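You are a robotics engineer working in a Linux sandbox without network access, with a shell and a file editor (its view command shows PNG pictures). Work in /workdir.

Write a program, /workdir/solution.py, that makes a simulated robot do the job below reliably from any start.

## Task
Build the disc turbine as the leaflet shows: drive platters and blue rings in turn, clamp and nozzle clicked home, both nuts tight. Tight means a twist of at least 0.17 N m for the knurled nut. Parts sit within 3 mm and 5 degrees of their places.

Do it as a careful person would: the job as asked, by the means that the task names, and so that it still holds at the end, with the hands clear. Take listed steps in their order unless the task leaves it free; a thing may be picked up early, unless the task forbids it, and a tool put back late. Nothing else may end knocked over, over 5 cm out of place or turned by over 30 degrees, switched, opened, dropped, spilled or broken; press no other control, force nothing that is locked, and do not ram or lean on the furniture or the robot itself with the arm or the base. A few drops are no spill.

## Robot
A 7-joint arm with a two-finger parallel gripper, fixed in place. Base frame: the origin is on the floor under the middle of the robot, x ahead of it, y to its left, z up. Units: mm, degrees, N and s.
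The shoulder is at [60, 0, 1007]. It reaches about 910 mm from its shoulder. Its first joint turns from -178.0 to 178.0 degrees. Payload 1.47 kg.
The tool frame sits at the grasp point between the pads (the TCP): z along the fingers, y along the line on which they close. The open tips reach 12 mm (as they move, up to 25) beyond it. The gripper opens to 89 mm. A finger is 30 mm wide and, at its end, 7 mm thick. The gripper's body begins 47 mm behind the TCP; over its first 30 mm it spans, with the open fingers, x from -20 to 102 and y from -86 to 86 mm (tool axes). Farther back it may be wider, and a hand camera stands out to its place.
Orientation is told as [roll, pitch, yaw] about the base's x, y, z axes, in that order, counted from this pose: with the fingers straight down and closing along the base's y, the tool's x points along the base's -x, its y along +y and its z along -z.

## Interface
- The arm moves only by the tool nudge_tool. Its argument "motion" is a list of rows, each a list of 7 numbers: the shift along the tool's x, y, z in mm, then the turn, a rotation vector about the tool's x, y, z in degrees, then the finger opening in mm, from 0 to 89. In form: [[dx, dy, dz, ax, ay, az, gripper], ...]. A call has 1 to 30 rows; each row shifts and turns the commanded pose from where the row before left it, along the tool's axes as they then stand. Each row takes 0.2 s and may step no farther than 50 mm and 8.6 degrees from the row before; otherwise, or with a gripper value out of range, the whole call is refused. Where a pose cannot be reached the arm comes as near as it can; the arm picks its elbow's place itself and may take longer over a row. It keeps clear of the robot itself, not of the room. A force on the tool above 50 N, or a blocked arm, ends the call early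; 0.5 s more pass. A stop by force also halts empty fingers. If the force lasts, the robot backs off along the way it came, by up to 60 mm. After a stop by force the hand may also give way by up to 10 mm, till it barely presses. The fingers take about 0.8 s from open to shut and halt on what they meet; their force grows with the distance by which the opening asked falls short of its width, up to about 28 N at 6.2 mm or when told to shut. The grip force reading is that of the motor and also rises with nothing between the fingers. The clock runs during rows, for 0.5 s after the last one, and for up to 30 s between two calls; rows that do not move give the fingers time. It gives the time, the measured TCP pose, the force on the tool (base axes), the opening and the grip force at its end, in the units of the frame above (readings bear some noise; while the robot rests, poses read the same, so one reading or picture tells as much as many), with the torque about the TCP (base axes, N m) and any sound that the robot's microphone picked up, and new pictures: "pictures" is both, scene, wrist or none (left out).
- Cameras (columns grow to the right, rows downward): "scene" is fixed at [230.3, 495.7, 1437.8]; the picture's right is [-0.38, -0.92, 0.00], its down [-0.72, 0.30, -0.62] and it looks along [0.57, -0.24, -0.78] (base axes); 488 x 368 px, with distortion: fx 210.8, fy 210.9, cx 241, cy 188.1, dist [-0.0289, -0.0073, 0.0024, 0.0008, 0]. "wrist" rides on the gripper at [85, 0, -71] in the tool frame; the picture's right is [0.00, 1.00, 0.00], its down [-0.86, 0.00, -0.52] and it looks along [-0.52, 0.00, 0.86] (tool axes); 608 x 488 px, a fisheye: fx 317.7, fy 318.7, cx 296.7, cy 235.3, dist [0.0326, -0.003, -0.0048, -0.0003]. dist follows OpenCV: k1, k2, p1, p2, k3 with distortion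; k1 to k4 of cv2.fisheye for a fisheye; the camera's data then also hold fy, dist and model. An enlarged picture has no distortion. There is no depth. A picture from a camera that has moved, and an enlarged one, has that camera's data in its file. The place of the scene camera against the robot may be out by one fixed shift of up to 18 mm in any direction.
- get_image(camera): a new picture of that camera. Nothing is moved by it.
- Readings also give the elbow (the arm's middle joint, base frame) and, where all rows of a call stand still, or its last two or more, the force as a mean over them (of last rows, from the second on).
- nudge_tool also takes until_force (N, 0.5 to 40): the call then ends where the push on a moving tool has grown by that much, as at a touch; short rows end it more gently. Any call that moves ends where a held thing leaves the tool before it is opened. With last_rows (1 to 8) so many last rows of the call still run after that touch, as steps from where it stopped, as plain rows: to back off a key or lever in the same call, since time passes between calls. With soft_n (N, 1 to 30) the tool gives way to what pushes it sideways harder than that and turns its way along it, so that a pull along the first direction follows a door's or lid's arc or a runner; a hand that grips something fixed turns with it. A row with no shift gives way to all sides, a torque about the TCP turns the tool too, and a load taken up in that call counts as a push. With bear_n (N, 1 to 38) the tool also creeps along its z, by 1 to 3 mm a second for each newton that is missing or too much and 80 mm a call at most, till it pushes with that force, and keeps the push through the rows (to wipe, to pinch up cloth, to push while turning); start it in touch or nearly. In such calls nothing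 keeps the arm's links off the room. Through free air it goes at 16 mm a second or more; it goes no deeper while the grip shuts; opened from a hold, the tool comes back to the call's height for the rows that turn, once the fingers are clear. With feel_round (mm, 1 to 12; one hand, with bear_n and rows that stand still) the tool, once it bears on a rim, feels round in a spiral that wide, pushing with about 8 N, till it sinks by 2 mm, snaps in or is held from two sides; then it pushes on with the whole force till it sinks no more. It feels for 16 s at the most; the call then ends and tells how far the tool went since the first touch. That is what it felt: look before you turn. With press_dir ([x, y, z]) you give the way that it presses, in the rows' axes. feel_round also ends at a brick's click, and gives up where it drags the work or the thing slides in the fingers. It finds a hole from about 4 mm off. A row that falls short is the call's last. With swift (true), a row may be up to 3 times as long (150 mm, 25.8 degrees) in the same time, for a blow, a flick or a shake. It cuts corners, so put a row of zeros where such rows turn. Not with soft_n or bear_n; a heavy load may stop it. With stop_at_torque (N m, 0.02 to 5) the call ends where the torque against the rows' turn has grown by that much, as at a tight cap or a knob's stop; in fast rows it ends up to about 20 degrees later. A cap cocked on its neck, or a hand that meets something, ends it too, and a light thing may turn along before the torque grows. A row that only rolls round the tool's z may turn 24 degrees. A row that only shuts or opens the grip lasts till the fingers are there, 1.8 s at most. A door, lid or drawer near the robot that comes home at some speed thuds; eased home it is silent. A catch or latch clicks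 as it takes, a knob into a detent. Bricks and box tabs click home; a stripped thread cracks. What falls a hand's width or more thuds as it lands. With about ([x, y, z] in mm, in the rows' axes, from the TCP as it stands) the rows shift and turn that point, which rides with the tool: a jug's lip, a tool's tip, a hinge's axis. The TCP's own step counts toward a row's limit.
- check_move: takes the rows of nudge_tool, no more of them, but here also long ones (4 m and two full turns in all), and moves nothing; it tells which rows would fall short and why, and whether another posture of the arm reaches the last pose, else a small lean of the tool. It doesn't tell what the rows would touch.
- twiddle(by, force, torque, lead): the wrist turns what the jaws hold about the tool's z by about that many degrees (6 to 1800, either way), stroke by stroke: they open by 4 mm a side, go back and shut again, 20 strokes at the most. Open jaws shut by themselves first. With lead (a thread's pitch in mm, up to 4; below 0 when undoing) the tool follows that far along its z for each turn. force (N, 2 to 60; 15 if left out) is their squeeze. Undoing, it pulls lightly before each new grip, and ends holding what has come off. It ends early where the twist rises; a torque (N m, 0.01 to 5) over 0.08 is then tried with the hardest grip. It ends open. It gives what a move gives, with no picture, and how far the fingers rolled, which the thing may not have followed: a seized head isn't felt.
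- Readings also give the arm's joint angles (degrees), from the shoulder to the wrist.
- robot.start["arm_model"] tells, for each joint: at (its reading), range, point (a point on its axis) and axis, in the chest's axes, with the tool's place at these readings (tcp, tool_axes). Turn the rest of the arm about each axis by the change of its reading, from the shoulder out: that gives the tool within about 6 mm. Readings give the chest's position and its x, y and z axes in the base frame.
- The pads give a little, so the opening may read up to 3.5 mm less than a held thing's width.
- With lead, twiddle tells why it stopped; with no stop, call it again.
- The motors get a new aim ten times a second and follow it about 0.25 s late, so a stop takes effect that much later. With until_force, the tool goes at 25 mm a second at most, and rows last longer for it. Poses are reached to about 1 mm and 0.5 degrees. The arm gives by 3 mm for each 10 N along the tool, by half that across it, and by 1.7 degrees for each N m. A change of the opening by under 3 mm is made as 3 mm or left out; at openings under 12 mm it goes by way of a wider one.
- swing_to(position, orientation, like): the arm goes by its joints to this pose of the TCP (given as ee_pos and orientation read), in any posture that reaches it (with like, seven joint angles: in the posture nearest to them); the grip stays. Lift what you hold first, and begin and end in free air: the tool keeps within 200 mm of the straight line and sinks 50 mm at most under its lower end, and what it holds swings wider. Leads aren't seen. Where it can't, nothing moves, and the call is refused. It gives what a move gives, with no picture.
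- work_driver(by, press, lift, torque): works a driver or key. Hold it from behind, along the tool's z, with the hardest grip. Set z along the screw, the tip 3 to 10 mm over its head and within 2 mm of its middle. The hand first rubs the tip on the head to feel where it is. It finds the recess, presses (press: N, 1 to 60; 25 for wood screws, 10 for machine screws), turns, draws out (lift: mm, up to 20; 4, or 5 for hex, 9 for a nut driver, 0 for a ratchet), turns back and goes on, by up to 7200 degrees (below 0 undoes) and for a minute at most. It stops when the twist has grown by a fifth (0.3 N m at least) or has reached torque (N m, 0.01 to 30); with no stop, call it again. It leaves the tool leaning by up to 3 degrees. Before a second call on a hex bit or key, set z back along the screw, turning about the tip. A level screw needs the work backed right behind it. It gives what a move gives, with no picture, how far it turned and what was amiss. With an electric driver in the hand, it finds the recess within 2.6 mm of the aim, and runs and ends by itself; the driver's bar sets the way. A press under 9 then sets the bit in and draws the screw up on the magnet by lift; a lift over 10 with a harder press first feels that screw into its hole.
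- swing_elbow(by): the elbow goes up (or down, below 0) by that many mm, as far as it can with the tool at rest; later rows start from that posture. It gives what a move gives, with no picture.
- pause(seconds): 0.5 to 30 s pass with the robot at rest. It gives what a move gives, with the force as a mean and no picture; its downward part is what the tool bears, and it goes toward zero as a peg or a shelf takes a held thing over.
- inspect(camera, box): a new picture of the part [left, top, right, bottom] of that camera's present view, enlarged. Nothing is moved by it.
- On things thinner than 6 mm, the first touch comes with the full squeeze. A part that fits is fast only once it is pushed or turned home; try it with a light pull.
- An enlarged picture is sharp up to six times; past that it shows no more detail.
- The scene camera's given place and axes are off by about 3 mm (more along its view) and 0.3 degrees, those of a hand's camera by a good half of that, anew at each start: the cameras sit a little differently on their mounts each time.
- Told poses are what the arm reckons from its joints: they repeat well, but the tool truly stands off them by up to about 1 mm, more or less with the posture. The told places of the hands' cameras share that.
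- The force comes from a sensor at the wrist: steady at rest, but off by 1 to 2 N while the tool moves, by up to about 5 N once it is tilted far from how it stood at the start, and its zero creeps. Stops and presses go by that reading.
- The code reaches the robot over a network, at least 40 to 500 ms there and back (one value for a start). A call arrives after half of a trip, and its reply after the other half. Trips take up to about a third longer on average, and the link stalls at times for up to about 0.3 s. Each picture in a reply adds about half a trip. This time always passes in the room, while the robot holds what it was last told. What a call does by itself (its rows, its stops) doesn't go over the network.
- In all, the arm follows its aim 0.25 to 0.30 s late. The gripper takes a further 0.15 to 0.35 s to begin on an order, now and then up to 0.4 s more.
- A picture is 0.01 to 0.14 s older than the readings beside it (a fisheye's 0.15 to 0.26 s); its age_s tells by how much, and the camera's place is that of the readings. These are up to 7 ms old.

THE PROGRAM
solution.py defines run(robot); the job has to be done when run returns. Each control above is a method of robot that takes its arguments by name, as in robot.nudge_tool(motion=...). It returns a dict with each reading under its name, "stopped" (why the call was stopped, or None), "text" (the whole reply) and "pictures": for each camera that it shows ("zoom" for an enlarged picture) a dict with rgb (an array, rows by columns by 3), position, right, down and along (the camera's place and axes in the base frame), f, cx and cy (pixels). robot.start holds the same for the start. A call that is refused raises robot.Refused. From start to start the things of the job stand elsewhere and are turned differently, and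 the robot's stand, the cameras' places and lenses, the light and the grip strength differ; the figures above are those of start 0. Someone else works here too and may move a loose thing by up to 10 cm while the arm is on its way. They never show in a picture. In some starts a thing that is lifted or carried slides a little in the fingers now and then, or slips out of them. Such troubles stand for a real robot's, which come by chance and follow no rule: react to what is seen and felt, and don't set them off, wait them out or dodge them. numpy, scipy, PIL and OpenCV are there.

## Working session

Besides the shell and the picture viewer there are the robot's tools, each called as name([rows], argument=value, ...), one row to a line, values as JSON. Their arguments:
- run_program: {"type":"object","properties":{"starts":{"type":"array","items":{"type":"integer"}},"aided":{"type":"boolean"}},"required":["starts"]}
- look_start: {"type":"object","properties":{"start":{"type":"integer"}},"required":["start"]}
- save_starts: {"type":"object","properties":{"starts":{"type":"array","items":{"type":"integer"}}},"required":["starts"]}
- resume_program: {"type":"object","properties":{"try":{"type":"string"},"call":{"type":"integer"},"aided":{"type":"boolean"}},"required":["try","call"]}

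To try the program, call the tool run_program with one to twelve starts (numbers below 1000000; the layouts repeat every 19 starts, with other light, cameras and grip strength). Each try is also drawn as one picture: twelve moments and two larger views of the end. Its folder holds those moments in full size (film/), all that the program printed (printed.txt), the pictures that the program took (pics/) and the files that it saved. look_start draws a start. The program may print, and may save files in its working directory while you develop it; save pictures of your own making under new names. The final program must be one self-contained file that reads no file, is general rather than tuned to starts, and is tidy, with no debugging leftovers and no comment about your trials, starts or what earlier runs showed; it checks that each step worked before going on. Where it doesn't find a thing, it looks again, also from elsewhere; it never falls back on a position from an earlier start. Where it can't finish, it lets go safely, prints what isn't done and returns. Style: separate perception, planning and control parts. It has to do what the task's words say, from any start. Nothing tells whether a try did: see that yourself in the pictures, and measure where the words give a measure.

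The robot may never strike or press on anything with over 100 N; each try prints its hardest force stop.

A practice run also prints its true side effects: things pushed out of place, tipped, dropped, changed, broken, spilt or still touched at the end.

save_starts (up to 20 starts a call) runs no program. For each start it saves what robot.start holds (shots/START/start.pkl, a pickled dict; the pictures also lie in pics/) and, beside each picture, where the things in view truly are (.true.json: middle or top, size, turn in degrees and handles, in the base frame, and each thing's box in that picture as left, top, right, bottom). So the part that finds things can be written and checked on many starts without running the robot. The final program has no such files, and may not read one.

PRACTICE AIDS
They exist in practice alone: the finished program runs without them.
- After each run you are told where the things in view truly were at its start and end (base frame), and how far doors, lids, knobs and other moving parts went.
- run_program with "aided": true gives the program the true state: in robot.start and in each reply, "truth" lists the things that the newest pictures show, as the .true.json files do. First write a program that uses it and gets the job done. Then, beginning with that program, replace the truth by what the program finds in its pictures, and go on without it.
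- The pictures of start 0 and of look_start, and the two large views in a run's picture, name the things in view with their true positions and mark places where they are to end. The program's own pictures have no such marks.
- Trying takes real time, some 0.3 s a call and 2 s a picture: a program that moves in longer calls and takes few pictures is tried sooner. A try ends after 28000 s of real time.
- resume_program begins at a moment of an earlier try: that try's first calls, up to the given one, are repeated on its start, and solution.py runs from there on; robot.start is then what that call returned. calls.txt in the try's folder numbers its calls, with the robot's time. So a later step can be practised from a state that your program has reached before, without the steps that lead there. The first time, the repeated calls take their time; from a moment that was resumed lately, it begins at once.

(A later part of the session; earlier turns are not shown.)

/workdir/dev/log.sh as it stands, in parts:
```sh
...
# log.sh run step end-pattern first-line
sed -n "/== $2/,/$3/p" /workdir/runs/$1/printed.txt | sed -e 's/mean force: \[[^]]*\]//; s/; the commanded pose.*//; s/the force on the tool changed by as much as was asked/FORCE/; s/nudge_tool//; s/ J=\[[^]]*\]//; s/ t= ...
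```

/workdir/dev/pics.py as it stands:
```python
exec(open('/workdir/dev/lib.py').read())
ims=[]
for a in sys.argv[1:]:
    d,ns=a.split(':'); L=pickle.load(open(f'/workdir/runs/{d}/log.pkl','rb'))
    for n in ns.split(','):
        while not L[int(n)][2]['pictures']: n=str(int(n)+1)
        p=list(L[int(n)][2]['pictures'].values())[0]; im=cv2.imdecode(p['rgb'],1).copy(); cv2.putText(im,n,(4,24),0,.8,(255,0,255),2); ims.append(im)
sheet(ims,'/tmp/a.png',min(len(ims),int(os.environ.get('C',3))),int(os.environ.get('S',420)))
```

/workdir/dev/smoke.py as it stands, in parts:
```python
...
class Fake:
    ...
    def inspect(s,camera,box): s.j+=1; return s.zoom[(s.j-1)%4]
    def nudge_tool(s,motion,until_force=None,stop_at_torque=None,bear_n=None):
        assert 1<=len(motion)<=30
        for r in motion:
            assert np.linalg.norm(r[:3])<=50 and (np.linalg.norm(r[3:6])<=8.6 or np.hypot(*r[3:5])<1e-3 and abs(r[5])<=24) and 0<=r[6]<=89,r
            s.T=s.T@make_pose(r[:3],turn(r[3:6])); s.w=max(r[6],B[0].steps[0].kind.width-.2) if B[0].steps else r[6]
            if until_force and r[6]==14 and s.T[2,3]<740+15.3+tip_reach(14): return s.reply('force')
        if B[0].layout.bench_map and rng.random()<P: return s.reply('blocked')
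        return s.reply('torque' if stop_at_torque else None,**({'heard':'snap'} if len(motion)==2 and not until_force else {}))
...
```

```bash
cd /workdir; F(){ sed -e 's/mean force: \[[^]]*\]//; s/; the commanded pose.*//; s/the force on the tool changed by as much as was asked/FORCE/; s/nudge_tool//; s/ J=\[[^]]*\]//; s/ t=[0-9.]*//; s/ r[0-9]* / /; s/ T=\[[^]]*\]//' -e "s/'motion': //; s/'until_force'/uf/; s/, /,/g; s/ g=[0-9.]*//; s/  */ /g" | grep -v 'inspect$\|get_image$\|,9[45][0-9]\.[0-9]\] o\|swing' | cut -c1-150; }; for s in 53 54 55; do echo "--- $s"; sed -n '/^#42 /,$p' runs/023_start$s/printed.txt | F | head -34; done
```

```text
--- 53
#42 {13} p=[449.6,-104.9,880.6] o=[0.1,56.9,101.0] F=[-0.7,0.1,-1.3] w=80.0 
#43 {28,uf: 3.0} p=[450.2,-104.0,793.3] o=[-0.1,57.0,100.8] F=[-0.7,0.3,0.2] w=80.0 stopped in row 24: FORCE
#44 {1} p=[449.1,-104.5,793.3] o=[-0.1,57.0,100.8] F=[-0.8,-0.1,-0.3] w=88.8 
#45 {6} p=[441.1,-63.2,820.8] o=[-0.1,57.0,100.9] F=[-1.0,0.2,-0.3] w=88.8 
#46 {7} p=[441.4,-63.4,880.1] o=[-0.1,56.9,100.9] F=[-0.1,0.4,-0.1] w=88.8 
#47 pause {'seconds': 2} p=[441.4,-63.5,880.0] o=[0.0,56.9,100.9] F=[0.0,0.4,0.0] w=88.8 
 truth turbine casing [460,-121,780,90] y-170.0
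== casing
#49 {21} p=[443.8,-111.8,900.6] o=[0.1,0.0,48.6] F=[-0.3,-0.3,-0.2] w=88.8 
#51 {30} p=[443.7,-112.0,899.8] o=[0.1,-0.1,-84.1] F=[-0.2,-0.2,-0.1] w=88.8 
#52 {3} p=[443.4,-111.9,900.0] o=[0.1,-0.1,-81.4] F=[-0.1,0.0,-0.4] w=88.8 
 stray casing near [ 452. -115. 791.] score 0.30 mid [ 452.51 -122.18 785.89] tilt 90 330s
#54 {5} p=[444.2,-76.0,880.2] o=[-0.2,-0.2,-86.3] F=[-0.5,0.2,-0.1] w=0.0 
#55 {18,uf: 4.0} p=[445.1,-76.0,815.4] o=[-0.2,-0.2,-86.3] F=[-0.2,0.0,0.1] w=0.0 
 lower [ 0.4 0.3 -0.2]
#56 {24,uf: 6.0} p=[456.5,-140.1,844.6] o=[-0.1,-0.2,-86.3] F=[-0.3,0.4,0.1] w=0.0 
#57 {9} p=[456.5,-140.0,878.7] o=[-0.2,-0.2,-86.3] F=[-0.4,0.1,-0.1] w=0.0 
#58 {6} p=[506.6,-203.2,979.9] o=[0.3,0.1,-114.8] F=[0.3,0.0,0.0] w=88.8 
#60 {8} p=[460.8,-182.9,899.2] o=[0.1,-0.2,-89.5] F=[-0.4,-0.4,0.2] w=88.8 
 truth turbine casing [468,-165,780,90] y-168.0
#62 {30} p=[460.6,-183.0,899.7] o=[-0.1,0.3,43.3] F=[-0.5,0.1,0.1] w=88.8 
#63 {3} p=[460.6,-183.0,899.7] o=[-0.1,0.3,40.7] F=[-0.3,0.1,-0.1] w=88.8 
 stray casing near [ 463. -184. 786.] score 0.00 mid [ 463. -183.85 808.25] tilt 0 390s
#83 {20} p=[524.7,154.5,979.3] o=[0.0,0.2,-71.3] F=[-0.4,0.3,0.2] w=88.8 
#85 {12} p=[490.2,-167.3,901.8] o=[0.1,-0.1,-86.2] F=[-0.2,0.0,0.0] w=88.8 
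#87 {30} p=[490.3,-166.4,901.6] o=[-0.2,0.3,46.7] F=[-0.3,-0.4,0.1] w=88.8 
#88 {3} p=[490.3,-166.4,901.6] o=[-0.2,0.3,44.1] F=[-0.2,0.1,0.2] w=88.8 
 stray casing near [ 498. -170. 745.] score 0.00 mid [ 498. -170. 767.79] tilt 0 378s
#90 {25} p=[129.4,493.6,898.8] o=[0.1,0.2,147.0] F=[-0.5,-0.5,-0.1] w=88.8 
 truth red rag [524,660,761,0] yNone
#92 {30} p=[131.9,513.1,898.4] o=[-0.3,-0.3,14.4] F=[-0.9,-0.1,-0.3] w=88.8 
#93 {3} p=[131.9,513.4,898.4] o=[-0.3,-0.3,17.1] F=[-0.6,-0.1,0.0] w=88.8 
 stray casing near [164. 730. 785.] score 0.00 mid [164. 730. 807.79] tilt 0 316s
#95 {5} p=[138.2,513.2,899.3] o=[0.2,-0.1,16.6] F=[-0.6,-0.2,-0.2] w=88.8 
--- 54
#42 {6} p=[569.2,15.2,880.3] o=[0.0,-27.9,82.0] F=[-0.2,-0.2,-0.9] w=80.0 
#43 {13} p=[569.8,15.6,879.8] o=[-0.4,56.9,81.3] F=[0.3,0.0,-1.4] w=80.0 
#44 {28,uf: 3.0} p=[569.8,15.2,790.2] o=[-0.3,56.9,81.3] F=[-0.1,-0.1,-1.9] w=80.0 stopped in row 25: FORCE
#45 {1} p=[569.8,15.5,790.2] o=[-0.4,56.9,81.2] F=[0.1,0.3,-0.9] w=88.7 
#46 {6} p=[575.1,57.5,817.5] o=[0.1,57.2,81.8] F=[-0.1,-0.2,-0.4] w=88.7 
#47 {7} p=[575.6,57.4,880.3] o=[0.1,57.2,81.7] F=[0.0,0.0,-0.4] w=88.7 
#48 pause {'seconds': 2} p=[575.6,57.4,880.2] o=[0.1,57.2,81.7] F=[-0.1,-0.2,-0.5] w=88.7 
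 truth turbine casing [574,4,787,90] y-21.0
#50 {17} p=[560.3,5.3,900.0] o=[-0.1,0.0,65.8] F=[-0.1,0.1,-0.2] w=88.7 
#52 {30} p=[560.0,5.2,900.1] o=[0.1,0.0,-66.9] F=[-0.2,-0.2,-0.2] w=88.7 
#53 {3} p=[560.0,4.9,900.1] o=[0.1,0.0,-64.4] F=[-0.6,-0.1,-0.3] w=88.7 
 stray casing near [568. 5. 788.] score 0.36 mid [568.43 6.44 779.3 ] tilt 90 329s
#55 {6} p=[551.6,-36.9,880.2] o=[0.1,0.0,-64.4] F=[0.0,0.0,0.0] w=0.0 
#56 {19,uf: 4.0} p=[551.5,-36.9,808.1] o=[0.1,0.0,-64.4] F=[-0.1,-0.1,0.1] w=0.0 
 lower [ 0.3 0.3 -0.7]
#57 {24,uf: 6.0} p=[575.9,22.8,836.5] o=[0.1,0.0,-64.4] F=[-0.2,-0.1,0.0] w=0.0 
#58 {9} p=[575.9,23.1,877.8] o=[0.1,0.0,-64.4] F=[-0.2,0.0,-0.5] w=0.0 
 truth turbine casing [595,53,787,90] y-32.0
== casing
#60 {6} p=[597.0,64.6,898.0] o=[-0.1,0.0,-58.1] F=[-0.2,-0.2,-0.3] w=88.4 
#62 {30} p=[597.3,64.7,898.4] o=[-0.1,-0.1,74.6] F=[-0.2,-0.4,-0.5] w=88.4 
#63 {3} p=[596.7,64.1,898.3] o=[-0.1,-0.2,71.9] F=[-0.1,-0.3,-0.1] w=88.4 
 stray casing near [591. 64. 779.] score 0.36 mid [590.24 56.19 779.17] tilt 90 309s
#65 {5} p=[616.0,95.5,877.8] o=[0.2,0.2,69.8] F=[-0.2,-0.4,0.1] w=0.0 
#66 {19,uf: 4.0} p=[616.1,95.1,808.3] o=[0.2,0.2,69.8] F=[0.0,-0.5,0.0] w=0.0 
 lower [ 0.8 -0.3 -0.4]
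#67 {24,uf: 6.0} p=[580.7,41.9,837.6] o=[0.2,0.1,69.8] F=[0.3,0.3,-0.6] w=0.0 
#68 {9} p=[580.5,41.4,878.5] o=[0.1,0.1,69.8] F=[-0.1,-0.1,-0.2] w=0.0 
#69 {6} p=[560.9,4.4,898.6] o=[-0.1,0.0,65.3] F=[-0.1,-0.1,0.1] w=88.4 
 truth turbine casing [570,5,787,90] y-20.0
#71 {30} p=[561.0,4.3,898.6] o=[0.2,0.1,-67.0] F=[-0.2,-0.5,-0.3] w=88.4 
#72 {3} p=[560.8,4.2,898.7] o=[0.2,0.1,-64.8] F=[-0.1,0.0,0.0] w=88.4 
 stray casing near [557. 4. 779.] score 0.37 mid [563.93 7.26 779.39] tilt 90 253s
#74 {6} p=[580.2,52.2,879.0] o=[-0.1,-0.3,-54.6] F=[0.1,-0.1,0.1] w=0.0 
--- 55
#42 {6} p=[662.4,-86.2,879.4] o=[0.1,-28.2,95.7] F=[-0.7,-0.2,-1.5] w=80.0 
#43 {13} p=[662.5,-86.0,879.2] o=[0.2,56.9,95.8] F=[1.3,0.0,-2.4] w=80.0 
#44 {28,uf: 3.0} p=[663.0,-85.3,792.7] o=[0.3,57.0,95.8] F=[1.4,0.0,-1.4] w=80.0 stopped in row 24: FORCE
#45 {1} p=[663.0,-85.3,792.7] o=[0.3,57.0,95.8] F=[1.5,0.4,-1.3] w=89.0 
#46 {5} p=[657.8,-43.2,820.1] o=[0.2,57.0,95.8] F=[1.5,0.0,-1.5] w=89.0 
#47 {7} p=[658.4,-43.4,880.2] o=[0.2,57.0,95.8] F=[1.3,0.3,-1.4] w=89.0 
#48 pause {'seconds': 2} p=[658.3,-43.4,880.0] o=[0.2,57.0,95.8] F=[1.4,0.4,-1.5] w=89.0 
 truth turbine casing [658,-105,780,90] y-173.0
== casing
#50 {19} p=[672.3,-95.5,900.0] o=[0.0,-0.1,56.2] F=[-0.1,0.0,-0.2] w=89.0 
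#52 {30} p=[672.0,-95.8,899.7] o=[0.1,-0.1,-76.5] F=[-0.5,-0.2,-0.1] w=89.0 
#53 {3} p=[671.8,-96.0,900.0] o=[0.1,-0.1,-74.0] F=[-0.3,-0.1,-0.1] w=89.0 
 stray casing near [664. -95. 791.] score 0.31 mid [ 664.36 -104.3 786.36] tilt 90 327s
#55 {6} p=[659.0,-57.5,880.2] o=[0.0,0.0,-65.5] F=[0.0,0.0,-0.2] w=0.0 
#56 {18,uf: 4.0} p=[659.0,-57.9,815.5] o=[0.0,0.0,-65.5] F=[0.0,-0.4,-0.1] w=0.0 
 lower [ 0.2 0.2 -0.4]
#57 {24,uf: 6.0} p=[666.9,-122.9,843.8] o=[0.0,0.0,-65.6] F=[-0.2,0.4,0.3] w=0.0 
#58 {9} p=[667.4,-122.6,878.5] o=[0.0,0.0,-65.5] F=[0.1,0.1,-0.2] w=0.0 
#59 {6} p=[677.9,-167.6,898.6] o=[0.0,0.0,-80.3] F=[0.1,-0.2,-0.2] w=89.0 
 truth turbine casing [662,-152,780,90] y177.0
#61 {30} p=[677.8,-167.3,898.7] o=[-0.1,0.0,52.4] F=[0.0,-0.1,0.0] w=89.0 
#62 {3} p=[677.7,-167.4,898.5] o=[-0.1,0.0,49.9] F=[0.1,-0.1,-0.2] w=89.0 
 stray casing near [ 672. -166. 786.] score 0.34 mid [ 669.4 -152.65 785.93] tilt 90 301s
#64 {6} p=[672.4,-106.3,879.4] o=[0.0,-0.1,50.4] F=[0.2,-0.5,-0.1] w=0.0 
#65 {18,uf: 4.0} p=[672.3,-106.0,814.3] o=[0.1,-0.1,50.4] F=[0.3,-0.2,0.0] w=0.0 
 lower [ 0.4 0.2 -0.9]
#66 {24,uf: 6.0} p=[667.0,-171.2,843.4] o=[0.1,-0.1,50.3] F=[0.3,0.0,-0.2] w=0.0 
#67 {9} p=[667.6,-171.2,877.9] o=[0.0,-0.1,50.3] F=[0.1,0.2,-0.5] w=0.0 
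#68 {6} p=[662.3,-214.1,898.2] o=[0.0,-0.1,45.2] F=[0.5,-0.2,-0.2] w=89.0 
 truth turbine casing [658,-194,780,90] y174.0
#70 {30} p=[662.8,-213.8,898.7] o=[-0.1,-0.2,-87.0] F=[0.4,-0.1,-0.5] w=89.0 
#71 {3} p=[662.8,-214.1,898.8] o=[-0.1,-0.2,-84.9] F=[0.3,-0.3,-0.4] w=89.0 
 stray casing near [ 666. -215. 786.] score 0.38 mid [ 665.63 -195.57 786.12] tilt 90 245s
#73 {6} p=[670.3,-149.2,879.0] o=[-0.2,-0.1,-73.7] F=[-0.1,-0.3,0.0] w=0.0 
```

```bash
cd /workdir; F(){ sed -e 's/mean force: \[[^]]*\]//; s/; the commanded pose.*//; s/the force on the tool changed by as much as was asked/FORCE/; s/nudge_tool//; s/ J=\[[^]]*\]//; s/ t=[0-9.]*//; s/ r[0-9]* / /; s/ T=\[[^]]*\]//' -e "s/'motion': //; s/'until_force'/uf/; s/, /,/g; s/ g=[0-9.]*//; s/  */ /g" | grep -v 'inspect$\|get_image$\|,9[45][0-9]\.[0-9]\] o\|swing\|,\(899\|900\|879\|880\)\.[0-9]\] o' | cut -c1-140; };  sed -n '/^#43 /,/== cover/p' runs/023_start56/printed.txt | F | grep -v "fit base" | head -150
```

```text
 stray casing near [634. 130. 773.] score 0.40 mid [581.9 100.2 762.86] tilt 0 325s
#46 {30} p=[583.0,101.6,878.9] o=[0.0,-25.7,-102.3] F=[0.4,-0.8,-0.2] w=88.5 
#47 {3} p=[582.8,101.5,878.6] o=[0.0,-28.2,-102.3] F=[0.5,-1.0,0.1] w=88.5 
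#48 {12,uf: 6.0} p=[582.1,101.4,827.6] o=[0.0,-28.3,-102.3] F=[0.2,-1.1,-0.1] w=88.5 
 lower [-0. 0.2 43.8]
 fit casing score 0.41 at [581.61 100.1 739.96] yaw -57.6 tilt 0.0 change [-0.29 -0.11 -0.36 0. 0. -0.18]
#50 {13,uf: 6.0} p=[582.6,101.4,782.3] o=[0.0,-28.2,-102.3] F=[0.3,-1.1,0.1] w=88.5 
 lower [ 0.5 0.2 -1.5]
#51 {1} p=[582.6,101.4,782.6] o=[0.0,-28.2,-102.3] F=[0.5,-1.2,0.3] w=80.0 
#54 {28,uf: 3.0} p=[582.3,101.4,793.7] o=[0.3,57.0,-102.0] F=[0.4,0.9,0.1] w=80.0 stopped in row 24: FORCE
#55 {1} p=[582.3,101.5,793.7] o=[0.3,57.0,-102.0] F=[0.4,1.0,0.0] w=88.9 
#56 {6} p=[572.7,60.2,821.1] o=[0.3,56.9,-102.0] F=[0.4,1.0,-0.1] w=88.9 
 truth turbine casing [579,119,780,90] y-12.0
== casing
 stray casing near [584. 110. 792.] score 0.30 mid [585.8 117.22 786.69] tilt 90 310s
#66 {17,uf: 4.0} p=[576.1,71.2,815.9] o=[0.1,0.1,67.9] F=[0.6,0.0,-0.1] w=0.0 
 lower [ 0.3 -0.6 -0.4]
#67 {24,uf: 6.0} p=[589.2,136.1,845.0] o=[0.0,0.1,67.9] F=[0.0,-0.2,-0.3] w=0.0 
#68 {9} p=[588.8,136.2,878.9] o=[0.1,0.1,67.9] F=[0.6,0.0,-0.3] w=0.0 
 truth turbine casing [590,167,780,90] y-11.0
 stray casing near [599. 178. 787.] score 0.28 mid [596.24 165.42 786.98] tilt 90 255s
#75 {17,uf: 4.0} p=[587.1,120.6,815.3] o=[0.0,0.0,-47.2] F=[0.2,-0.1,0.0] w=0.0 
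 lower [-0. 0.8 -1.2]
#76 {24,uf: 6.0} p=[599.1,184.9,844.1] o=[0.0,0.0,-47.1] F=[0.1,-0.4,-0.1] w=0.0 
#77 {9} p=[599.3,184.3,877.9] o=[0.0,0.0,-47.2] F=[0.3,-0.2,-0.4] w=0.0 
#78 {6} p=[613.8,229.7,898.0] o=[0.0,0.1,-42.5] F=[0.0,-0.3,-0.2] w=88.9 
 truth spacer ring [549,232,760,0] y-39.0; turbine casing [608,210,768,6] y-41.0
#80 {30} p=[614.1,229.2,898.0] o=[-0.1,0.0,89.9] F=[0.1,-0.4,-0.2] w=88.9 
#81 {3} p=[614.4,229.8,898.0] o=[-0.1,0.0,87.7] F=[0.0,-0.3,0.0] w=88.9 
 stray casing near [608. 227. 787.] score 0.39 mid [613.98 217.26 768.62] tilt 6 327s
 grasps 76 cost 4.0 lean 6 side 288 0.5s
#83 {6} p=[615.0,216.7,878.4] o=[4.1,-5.1,93.2] F=[0.4,0.0,-0.4] w=88.9 
 fit casing score 0.44 at [612.15 218.92 745.8 ] yaw -41.5 tilt 5.6 change [-0.11 0.28 -0.38 0.01 0.03 0.05]
#85 {13,uf: 6.0} p=[615.1,217.0,830.3] o=[4.1,-5.1,93.2] F=[0.5,-0.2,-0.1] w=88.9 
 lower [ 0. 0.5 46.5]
 fit casing score 0.42 at [612.22 218.97 745.68] yaw -41.4 tilt 5.7 change [ 0.08 0.04 -0.12 0.03 0.03 0.02]
#87 {13,uf: 6.0} p=[614.3,217.6,782.6] o=[4.1,-5.1,93.2] F=[0.1,0.0,-0.2] w=88.9 
 lower [-0.9 1.1 -1.1]
#88 {1} p=[615.7,217.0,782.7] o=[4.1,-5.1,93.2] F=[0.0,-0.1,2.3] w=80.0 
#90 {12} p=[485.3,402.5,878.8] o=[0.1,-1.7,83.1] F=[0.2,-0.3,-1.2] w=80.0 
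 truth turbine casing [478,395,864,0] y-52.0
 fit casing score 0.36 at [485.27 401.85 841.18] yaw -51.7 tilt 0.4 change [ 0.64 -0.13 0.38 0.11 -0.03 -0.01]
#93 {30,uf: 6.0} p=[485.9,403.2,802.8] o=[0.2,-1.2,83.1] F=[0.1,-0.4,-1.3] w=80.0 
#94 {13,uf: 6.0} p=[486.1,403.0,792.3] o=[0.0,-1.3,83.0] F=[-0.1,-0.7,0.4] w=80.0 stopped in row 11: FORCE
 lower [ 0.3 -0. -0.5]
#95 {1} p=[486.1,403.0,792.3] o=[0.0,-1.3,83.0] F=[0.1,-0.4,-0.1] w=88.9 
 truth turbine casing [479,396,777,0] y-52.0
 fit casing score 0.43 at [485.82 402.72 754.58] yaw -51.7 tilt 0.3 change [ 0.17 0.58 -0.55 0.06 0.28 0.06]
 error [ 0.06 0.61 -0.55] 0.3
== nozzle
 grasps 6 cost 2.2 lean 0 side 311 0.1s
 fit nozzle score 0.69 at [444.21 298.55 739.65] yaw 27.8 tilt 0.0 change [ 0.39 0.64 -0.19 0. 0. 0.46]
 grasps 6 cost 2.0 lean 0 side 310 0.0s
#101 {19,uf: 6.0} p=[444.1,298.6,806.5] o=[-0.2,0.0,87.7] F=[0.2,-0.6,-0.2] w=25.7 
 lower [-0.1 0.1 31.6]
 fit nozzle score 0.64 at [444.42 298.4 739.48] yaw 27.4 tilt 0.0 change [ 0.21 -0.14 -0.17 0. 0. -0.39]
#103 {10,uf: 6.0} p=[444.1,299.2,774.8] o=[-0.2,0.0,87.2] F=[0.2,-0.6,0.0] w=25.7 
 lower [-0.3 0.8 0.1]
#104 {1} p=[444.1,299.0,774.8] o=[-0.2,0.0,87.2] F=[0.2,-0.5,0.0] w=14.0 
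 truth air nozzle [469,298,747,90] y105.0
drop: at [444. 298. 880.]
nozzle: dropped for the test
 stray nozzle near [444. 298. 861.] score 0.49 mid [468.9 297.97 747.15] tilt 90 156s
 grasps 760 cost 88.1 lean 10 side 201 1.1s
 fit nozzle score 0.63 at [453.72 294.17 746.79] yaw 105.0 tilt 89.7 change [ 0.03 0.28 -0.29 0.18 -0.48 -0.02]
 grasps 760 cost 88.0 lean 10 side 201 2.4s
#119 {22,uf: 6.0} p=[462.6,296.8,788.8] o=[0.0,-10.2,-164.8] F=[-0.1,-0.4,0.0] w=20.3 
 lower [-0.4 0.1 20.5]
 fit nozzle score 0.66 at [454.29 294.2 746.51] yaw 105.1 tilt 89.0 change [ 0.56 0.04 -0.07 0.19 -0.71 0.02]
#121 {8,uf: 6.0} p=[462.5,296.9,767.9] o=[-0.2,-9.5,-164.8] F=[0.0,-0.3,0.0] w=20.3 
 lower [-0.8 0.3 -0.3]
#122 {1} p=[462.9,296.7,768.3] o=[0.0,-9.3,-164.9] F=[-0.3,-0.7,0.5] w=16.0 
 truth air nozzle [469,297,859,90] y105.0
 fit nozzle score 0.63 at [453.01 293.58 857.69] yaw 105.1 tilt 90.2 change [-0.78 -0.16 1.19 0. -1.28 -0.03]
 truth air nozzle [501,194,878,21] y-128.0
 fit nozzle score 0.70 at [505.34 190.71 864.88] yaw -128.5 tilt 19.2 change [ 1.42 0.1 -1.61 0.03 1.71 0.09]
#129 {30,uf: 3.5} p=[518.8,179.8,772.3] o=[0.2,60.1,-38.3] F=[0.3,0.7,-0.1] w=16.0 
#130 {15,uf: 3.5} p=[518.7,179.4,766.0] o=[0.2,60.1,-38.3] F=[0.1,1.2,0.7] w=16.0 stopped in row 11: FORCE
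 lower [-0.2 -1.1 0.5]
#131 {1} p=[518.6,179.4,766.0] o=[0.2,60.1,-38.3] F=[0.2,1.1,0.1] w=25.7 
#132 {6} p=[553.0,153.4,791.1] o=[0.2,60.1,-38.3] F=[0.4,0.8,0.0] w=25.7 
 truth air nozzle [485,205,747,90] y-128.0
 stray nozzle near [501. 193. 766.] score 0.50 mid [485.62 205.93 747. ] tilt 90 180s
 grasps 760 cost 48.1 lean 60 side 246 3.0s
 fit nozzle score 0.56 at [497.75 196.24 746.83] yaw -128.5 tilt 90.2 change [-0.19 0.12 -0.23 0.13 -0.13 0.08]
 grasps 760 cost 48.5 lean 60 side 246 3.9s
#142 {22,uf: 6.0} p=[476.9,215.8,789.2] o=[15.0,59.1,154.4] F=[-0.9,-1.9,0.6] w=25.7 
 lower [ 0. -0.8 20.1]
 fit nozzle score 0.33 at [498.55 196.78 746.99] yaw -128.4 tilt 90.3 change [ 0.8 0.54 0.12 7.32 -5.97 0.06]
nozzle: it is no longer where it was seen
 stray nozzle near [485. 206. 747.] score 0.44 mid [485.53 206.02 746.87] tilt 90 106s
 grasps 760 cost 77.3 lean 15 side 65 2.7s
drag: [481. 207. 778.] [-35. 20. 0.]
#151 {30,uf: 3.0} p=[482.0,206.9,778.3] o=[0.0,-0.1,-33.8] F=[-0.6,-0.5,0.9] w=0.0 stopped in row 30: FORCE
 lower [ 0.6 -0.6 -0.2]
#152 {14,'bear_n': 4.0,uf: 12.0} p=[445.7,227.9,778.5] o=[0.1,-0.3,-33.7] F=[-0.7,-0.9,5.4] w=0.0 
#153 {7} p=[446.2,226.8,878.9] o=[0.1,-0.2,-33.8] F=[-0.3,-0.3,0.4] w=0.0 
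#154 {5} p=[465.6,217.3,898.7] o=[0.0,0.2,-36.7] F=[-0.4,-0.6,0.4] w=88.9 
 truth air nozzle [462,222,747,90] y-128.0
#156 {30} p=[466.0,217.4,898.3] o=[0.3,-0.2,95.9] F=[-0.4,-0.5,0.7] w=88.9 
#157 {3} p=[466.0,217.4,898.3] o=[0.3,-0.2,93.5] F=[-0.1,-0.4,0.4] w=88.9 
 stray nozzle near [465. 218. 747.] score 0.52 mid [462.31 222.32 747.2 ] tilt 90 121s
 grasps 760 cost 59.8 lean 60 side 249 2.9s
 fit nozzle score 0.57 at [474.7 212.57 746.91] yaw -128.0 tilt 90.0 change [-0.02 -0.03 -0.29 0.36 0.04 0.04]
 grasps 760 cost 58.3 lean 60 side 249 2.5s
#162 {22,uf: 6.0} p=[453.9,231.7,788.2] o=[14.5,59.2,154.3] F=[-0.8,-1.8,0.7] w=26.1 
 lower [ 0.2 -1.1 19. ]
 fit nozzle score 0.34 at [475.58 213.23 747.2 ] yaw -127.8 tilt 90.8 change [ 0.87 0.63 0.07 6.64 -6.17 0.16]
nozzle: it is no longer where it was seen
#164 {8} p=[453.7,231.8,878.8] o=[15.2,59.2,155.1] F=[-0.8,-2.1,0.7] w=26.1 
 stray nozzle near [462. 222. 747.] score 0.51 mid [462.48 222.37 747.03] tilt 90 93s
 grasps 760 cost 73.5 lean 20 side 68 2.5s
 fit nozzle score 0.65 at [475.04 212.67 746.61] yaw -128.0 tilt 89.2 change [ 0.15 -0.01 -0.22 0.47 0.65 0.01]
 grasps 760 cost 70.9 lean 25 side 68 3.2s
#173 {22,uf: 6.0} p=[455.5,227.1,789.2] o=[-0.1,-25.2,-37.9] F=[-0.4,-1.3,0.8] w=25.7 
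 lower [-0.1 -0.7 19.1]
 fit nozzle score 0.67 at [474.79 212.74 746.35] yaw -128.0 tilt 89.3 change [-0.24 0.09 -0.27 -0.03 -0.08 -0.05]
#175 {7,uf: 6.0} p=[455.4,227.2,770.6] o=[-0.1,-25.2,-37.9] F=[-0.4,-1.3,0.8] w=25.7 
 lower [ 0.1 -0.7 0.8]
#176 {1} p=[455.5,229.0,774.9] o=[0.2,-25.3,-37.9] F=[-3.1,-1.4,9.2] w=7.4 
nozzle: the fingers did not close on it
#177 {1} p=[455.2,228.9,775.7] o=[0.1,-25.4,-37.9] F=[-0.6,-1.4,0.7] w=26.1 
 truth air nozzle [471,221,747,90] y-118.0
 stray nozzle near [463. 223. 747.] score 0.49 mid [470.92 221.24 747.11] tilt 90 142s
 grasps 760 cost 91.5 lean 0 side 55 1.5s
drag: [467. 222. 779.] [-39. 10. 0.]
#187 {30,uf: 3.0} p=[465.7,221.7,778.4] o=[0.0,0.0,-31.6] F=[-0.5,-0.7,1.0] w=0.0 stopped in row 29: FORCE
 lower [-0.9 -0.2 -0.3]
#188 {14,'bear_n': 4.0,uf: 12.0} p=[427.0,231.9,772.9] o=[0.0,0.0,-31.6] F=[-0.3,-0.6,0.7] w=0.0 
 truth air nozzle [462,224,747,90] y-118.0
 stray nozzle near [448. 228. 747.] score 0.50 mid [462.45 224.82 747.15] tilt 90 88s
 grasps 760 cost 55.3 lean 60 side 239 1.5s
 fit nozzle score 0.54 at [476.33 217.35 746.9 ] yaw -118.1 tilt 90.3 change [-0. -0.04 -0.33 0.27 -0.34 -0.05]
 grasps 760 cost 60.6 lean 60 side 239 1.5s
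#198 {22,uf: 6.0} p=[451.6,233.0,789.4] o=[15.0,59.0,164.8] F=[-0.8,-2.2,1.0] w=26.5 
 lower [ 0.5 -1.1 20.7]
 fit nozzle score 0.31 at [477.22 218.01 747.19] yaw -118.0 tilt 91.5 change [ 0.92 0.69 -0.05 7.68 -5.53 0.01]
nozzle: it is no longer where it was seen
 stray nozzle near [462. 225. 747.] score 0.49 mid [462.46 224.92 747.35] tilt 90 94s
 grasps 760 cost 74.5 lean 20 side 58 1.5s
 fit nozzle score 0.65 at [476.32 217.36 746.65] yaw -118.1 tilt 89.1 change [-0.03 -0.13 -0.46 0.39 0.88 -0.07]
 grasps 760 cost 67.7 lean 25 side 58 1.4s
#209 {22,uf: 6.0} p=[454.9,228.7,789.6] o=[0.1,-25.2,-28.5] F=[-0.7,-1.7,0.7] w=25.7 
 lower [ 0.3 -0.3 19.4]
 fit nozzle score 0.67 at [476.52 217.51 746.58] yaw -118.1 tilt 89.4 change [ 0.19 0.14 -0.13 -0.05 -0.23 0.02]
#211 {7,uf: 6.0} p=[454.8,228.5,770.9] o=[0.1,-25.2,-28.5] F=[-0.9,-1.4,0.3] w=25.7 
 lower [ 0.1 -0.6 0.9]
#212 {1} p=[455.3,230.2,775.3] o=[0.4,-25.4,-28.5] F=[-2.7,-1.5,7.7] w=7.0 
nozzle: the fingers did not close on it
#213 {1} p=[455.0,230.4,775.5] o=[0.4,-25.4,-28.5] F=[-0.5,-1.4,0.5] w=26.1 
```

```bash
cd /workdir; grep -n "truth turbine casing" runs/023_start54/printed.txt runs/023_start55/printed.txt | cut -c1-130; ls runs/023_start56; python3 dev/pics.py 023_start56:140,143,199,174
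```

```text
runs/023_start54/printed.txt:62:       truth turbine casing [574, 4, 787, 90] y-21.0
runs/023_start54/printed.txt:75:       truth turbine casing [595, 53, 787, 90] y-32.0
runs/023_start54/printed.txt:90:       truth turbine casing [570, 5, 787, 90] y-20.0
runs/023_start54/printed.txt:102:       truth turbine casing [556, -47, 787, 90] y-9.0
runs/023_start54/printed.txt:115:       truth turbine casing [554, -102, 787, 90] y12.0
runs/023_start54/printed.txt:127:       truth turbine casing [849, 450, 22, 0] y-176.0
runs/023_start55/printed.txt:62:       truth turbine casing [658, -105, 780, 90] y-173.0
runs/023_start55/printed.txt:77:       truth turbine casing [662, -152, 780, 90] y177.0
runs/023_start55/printed.txt:89:       truth turbine casing [658, -194, 780, 90] y174.0
runs/023_start55/printed.txt:101:       truth turbine casing [279, -143, 22, 180] y32.0
calls.txt
film
film.png
fits0.jpg
fits1.jpg
fits2.jpg
fits3.jpg
log.pkl
pics
printed.txt
solution.py
strays.pkl
```

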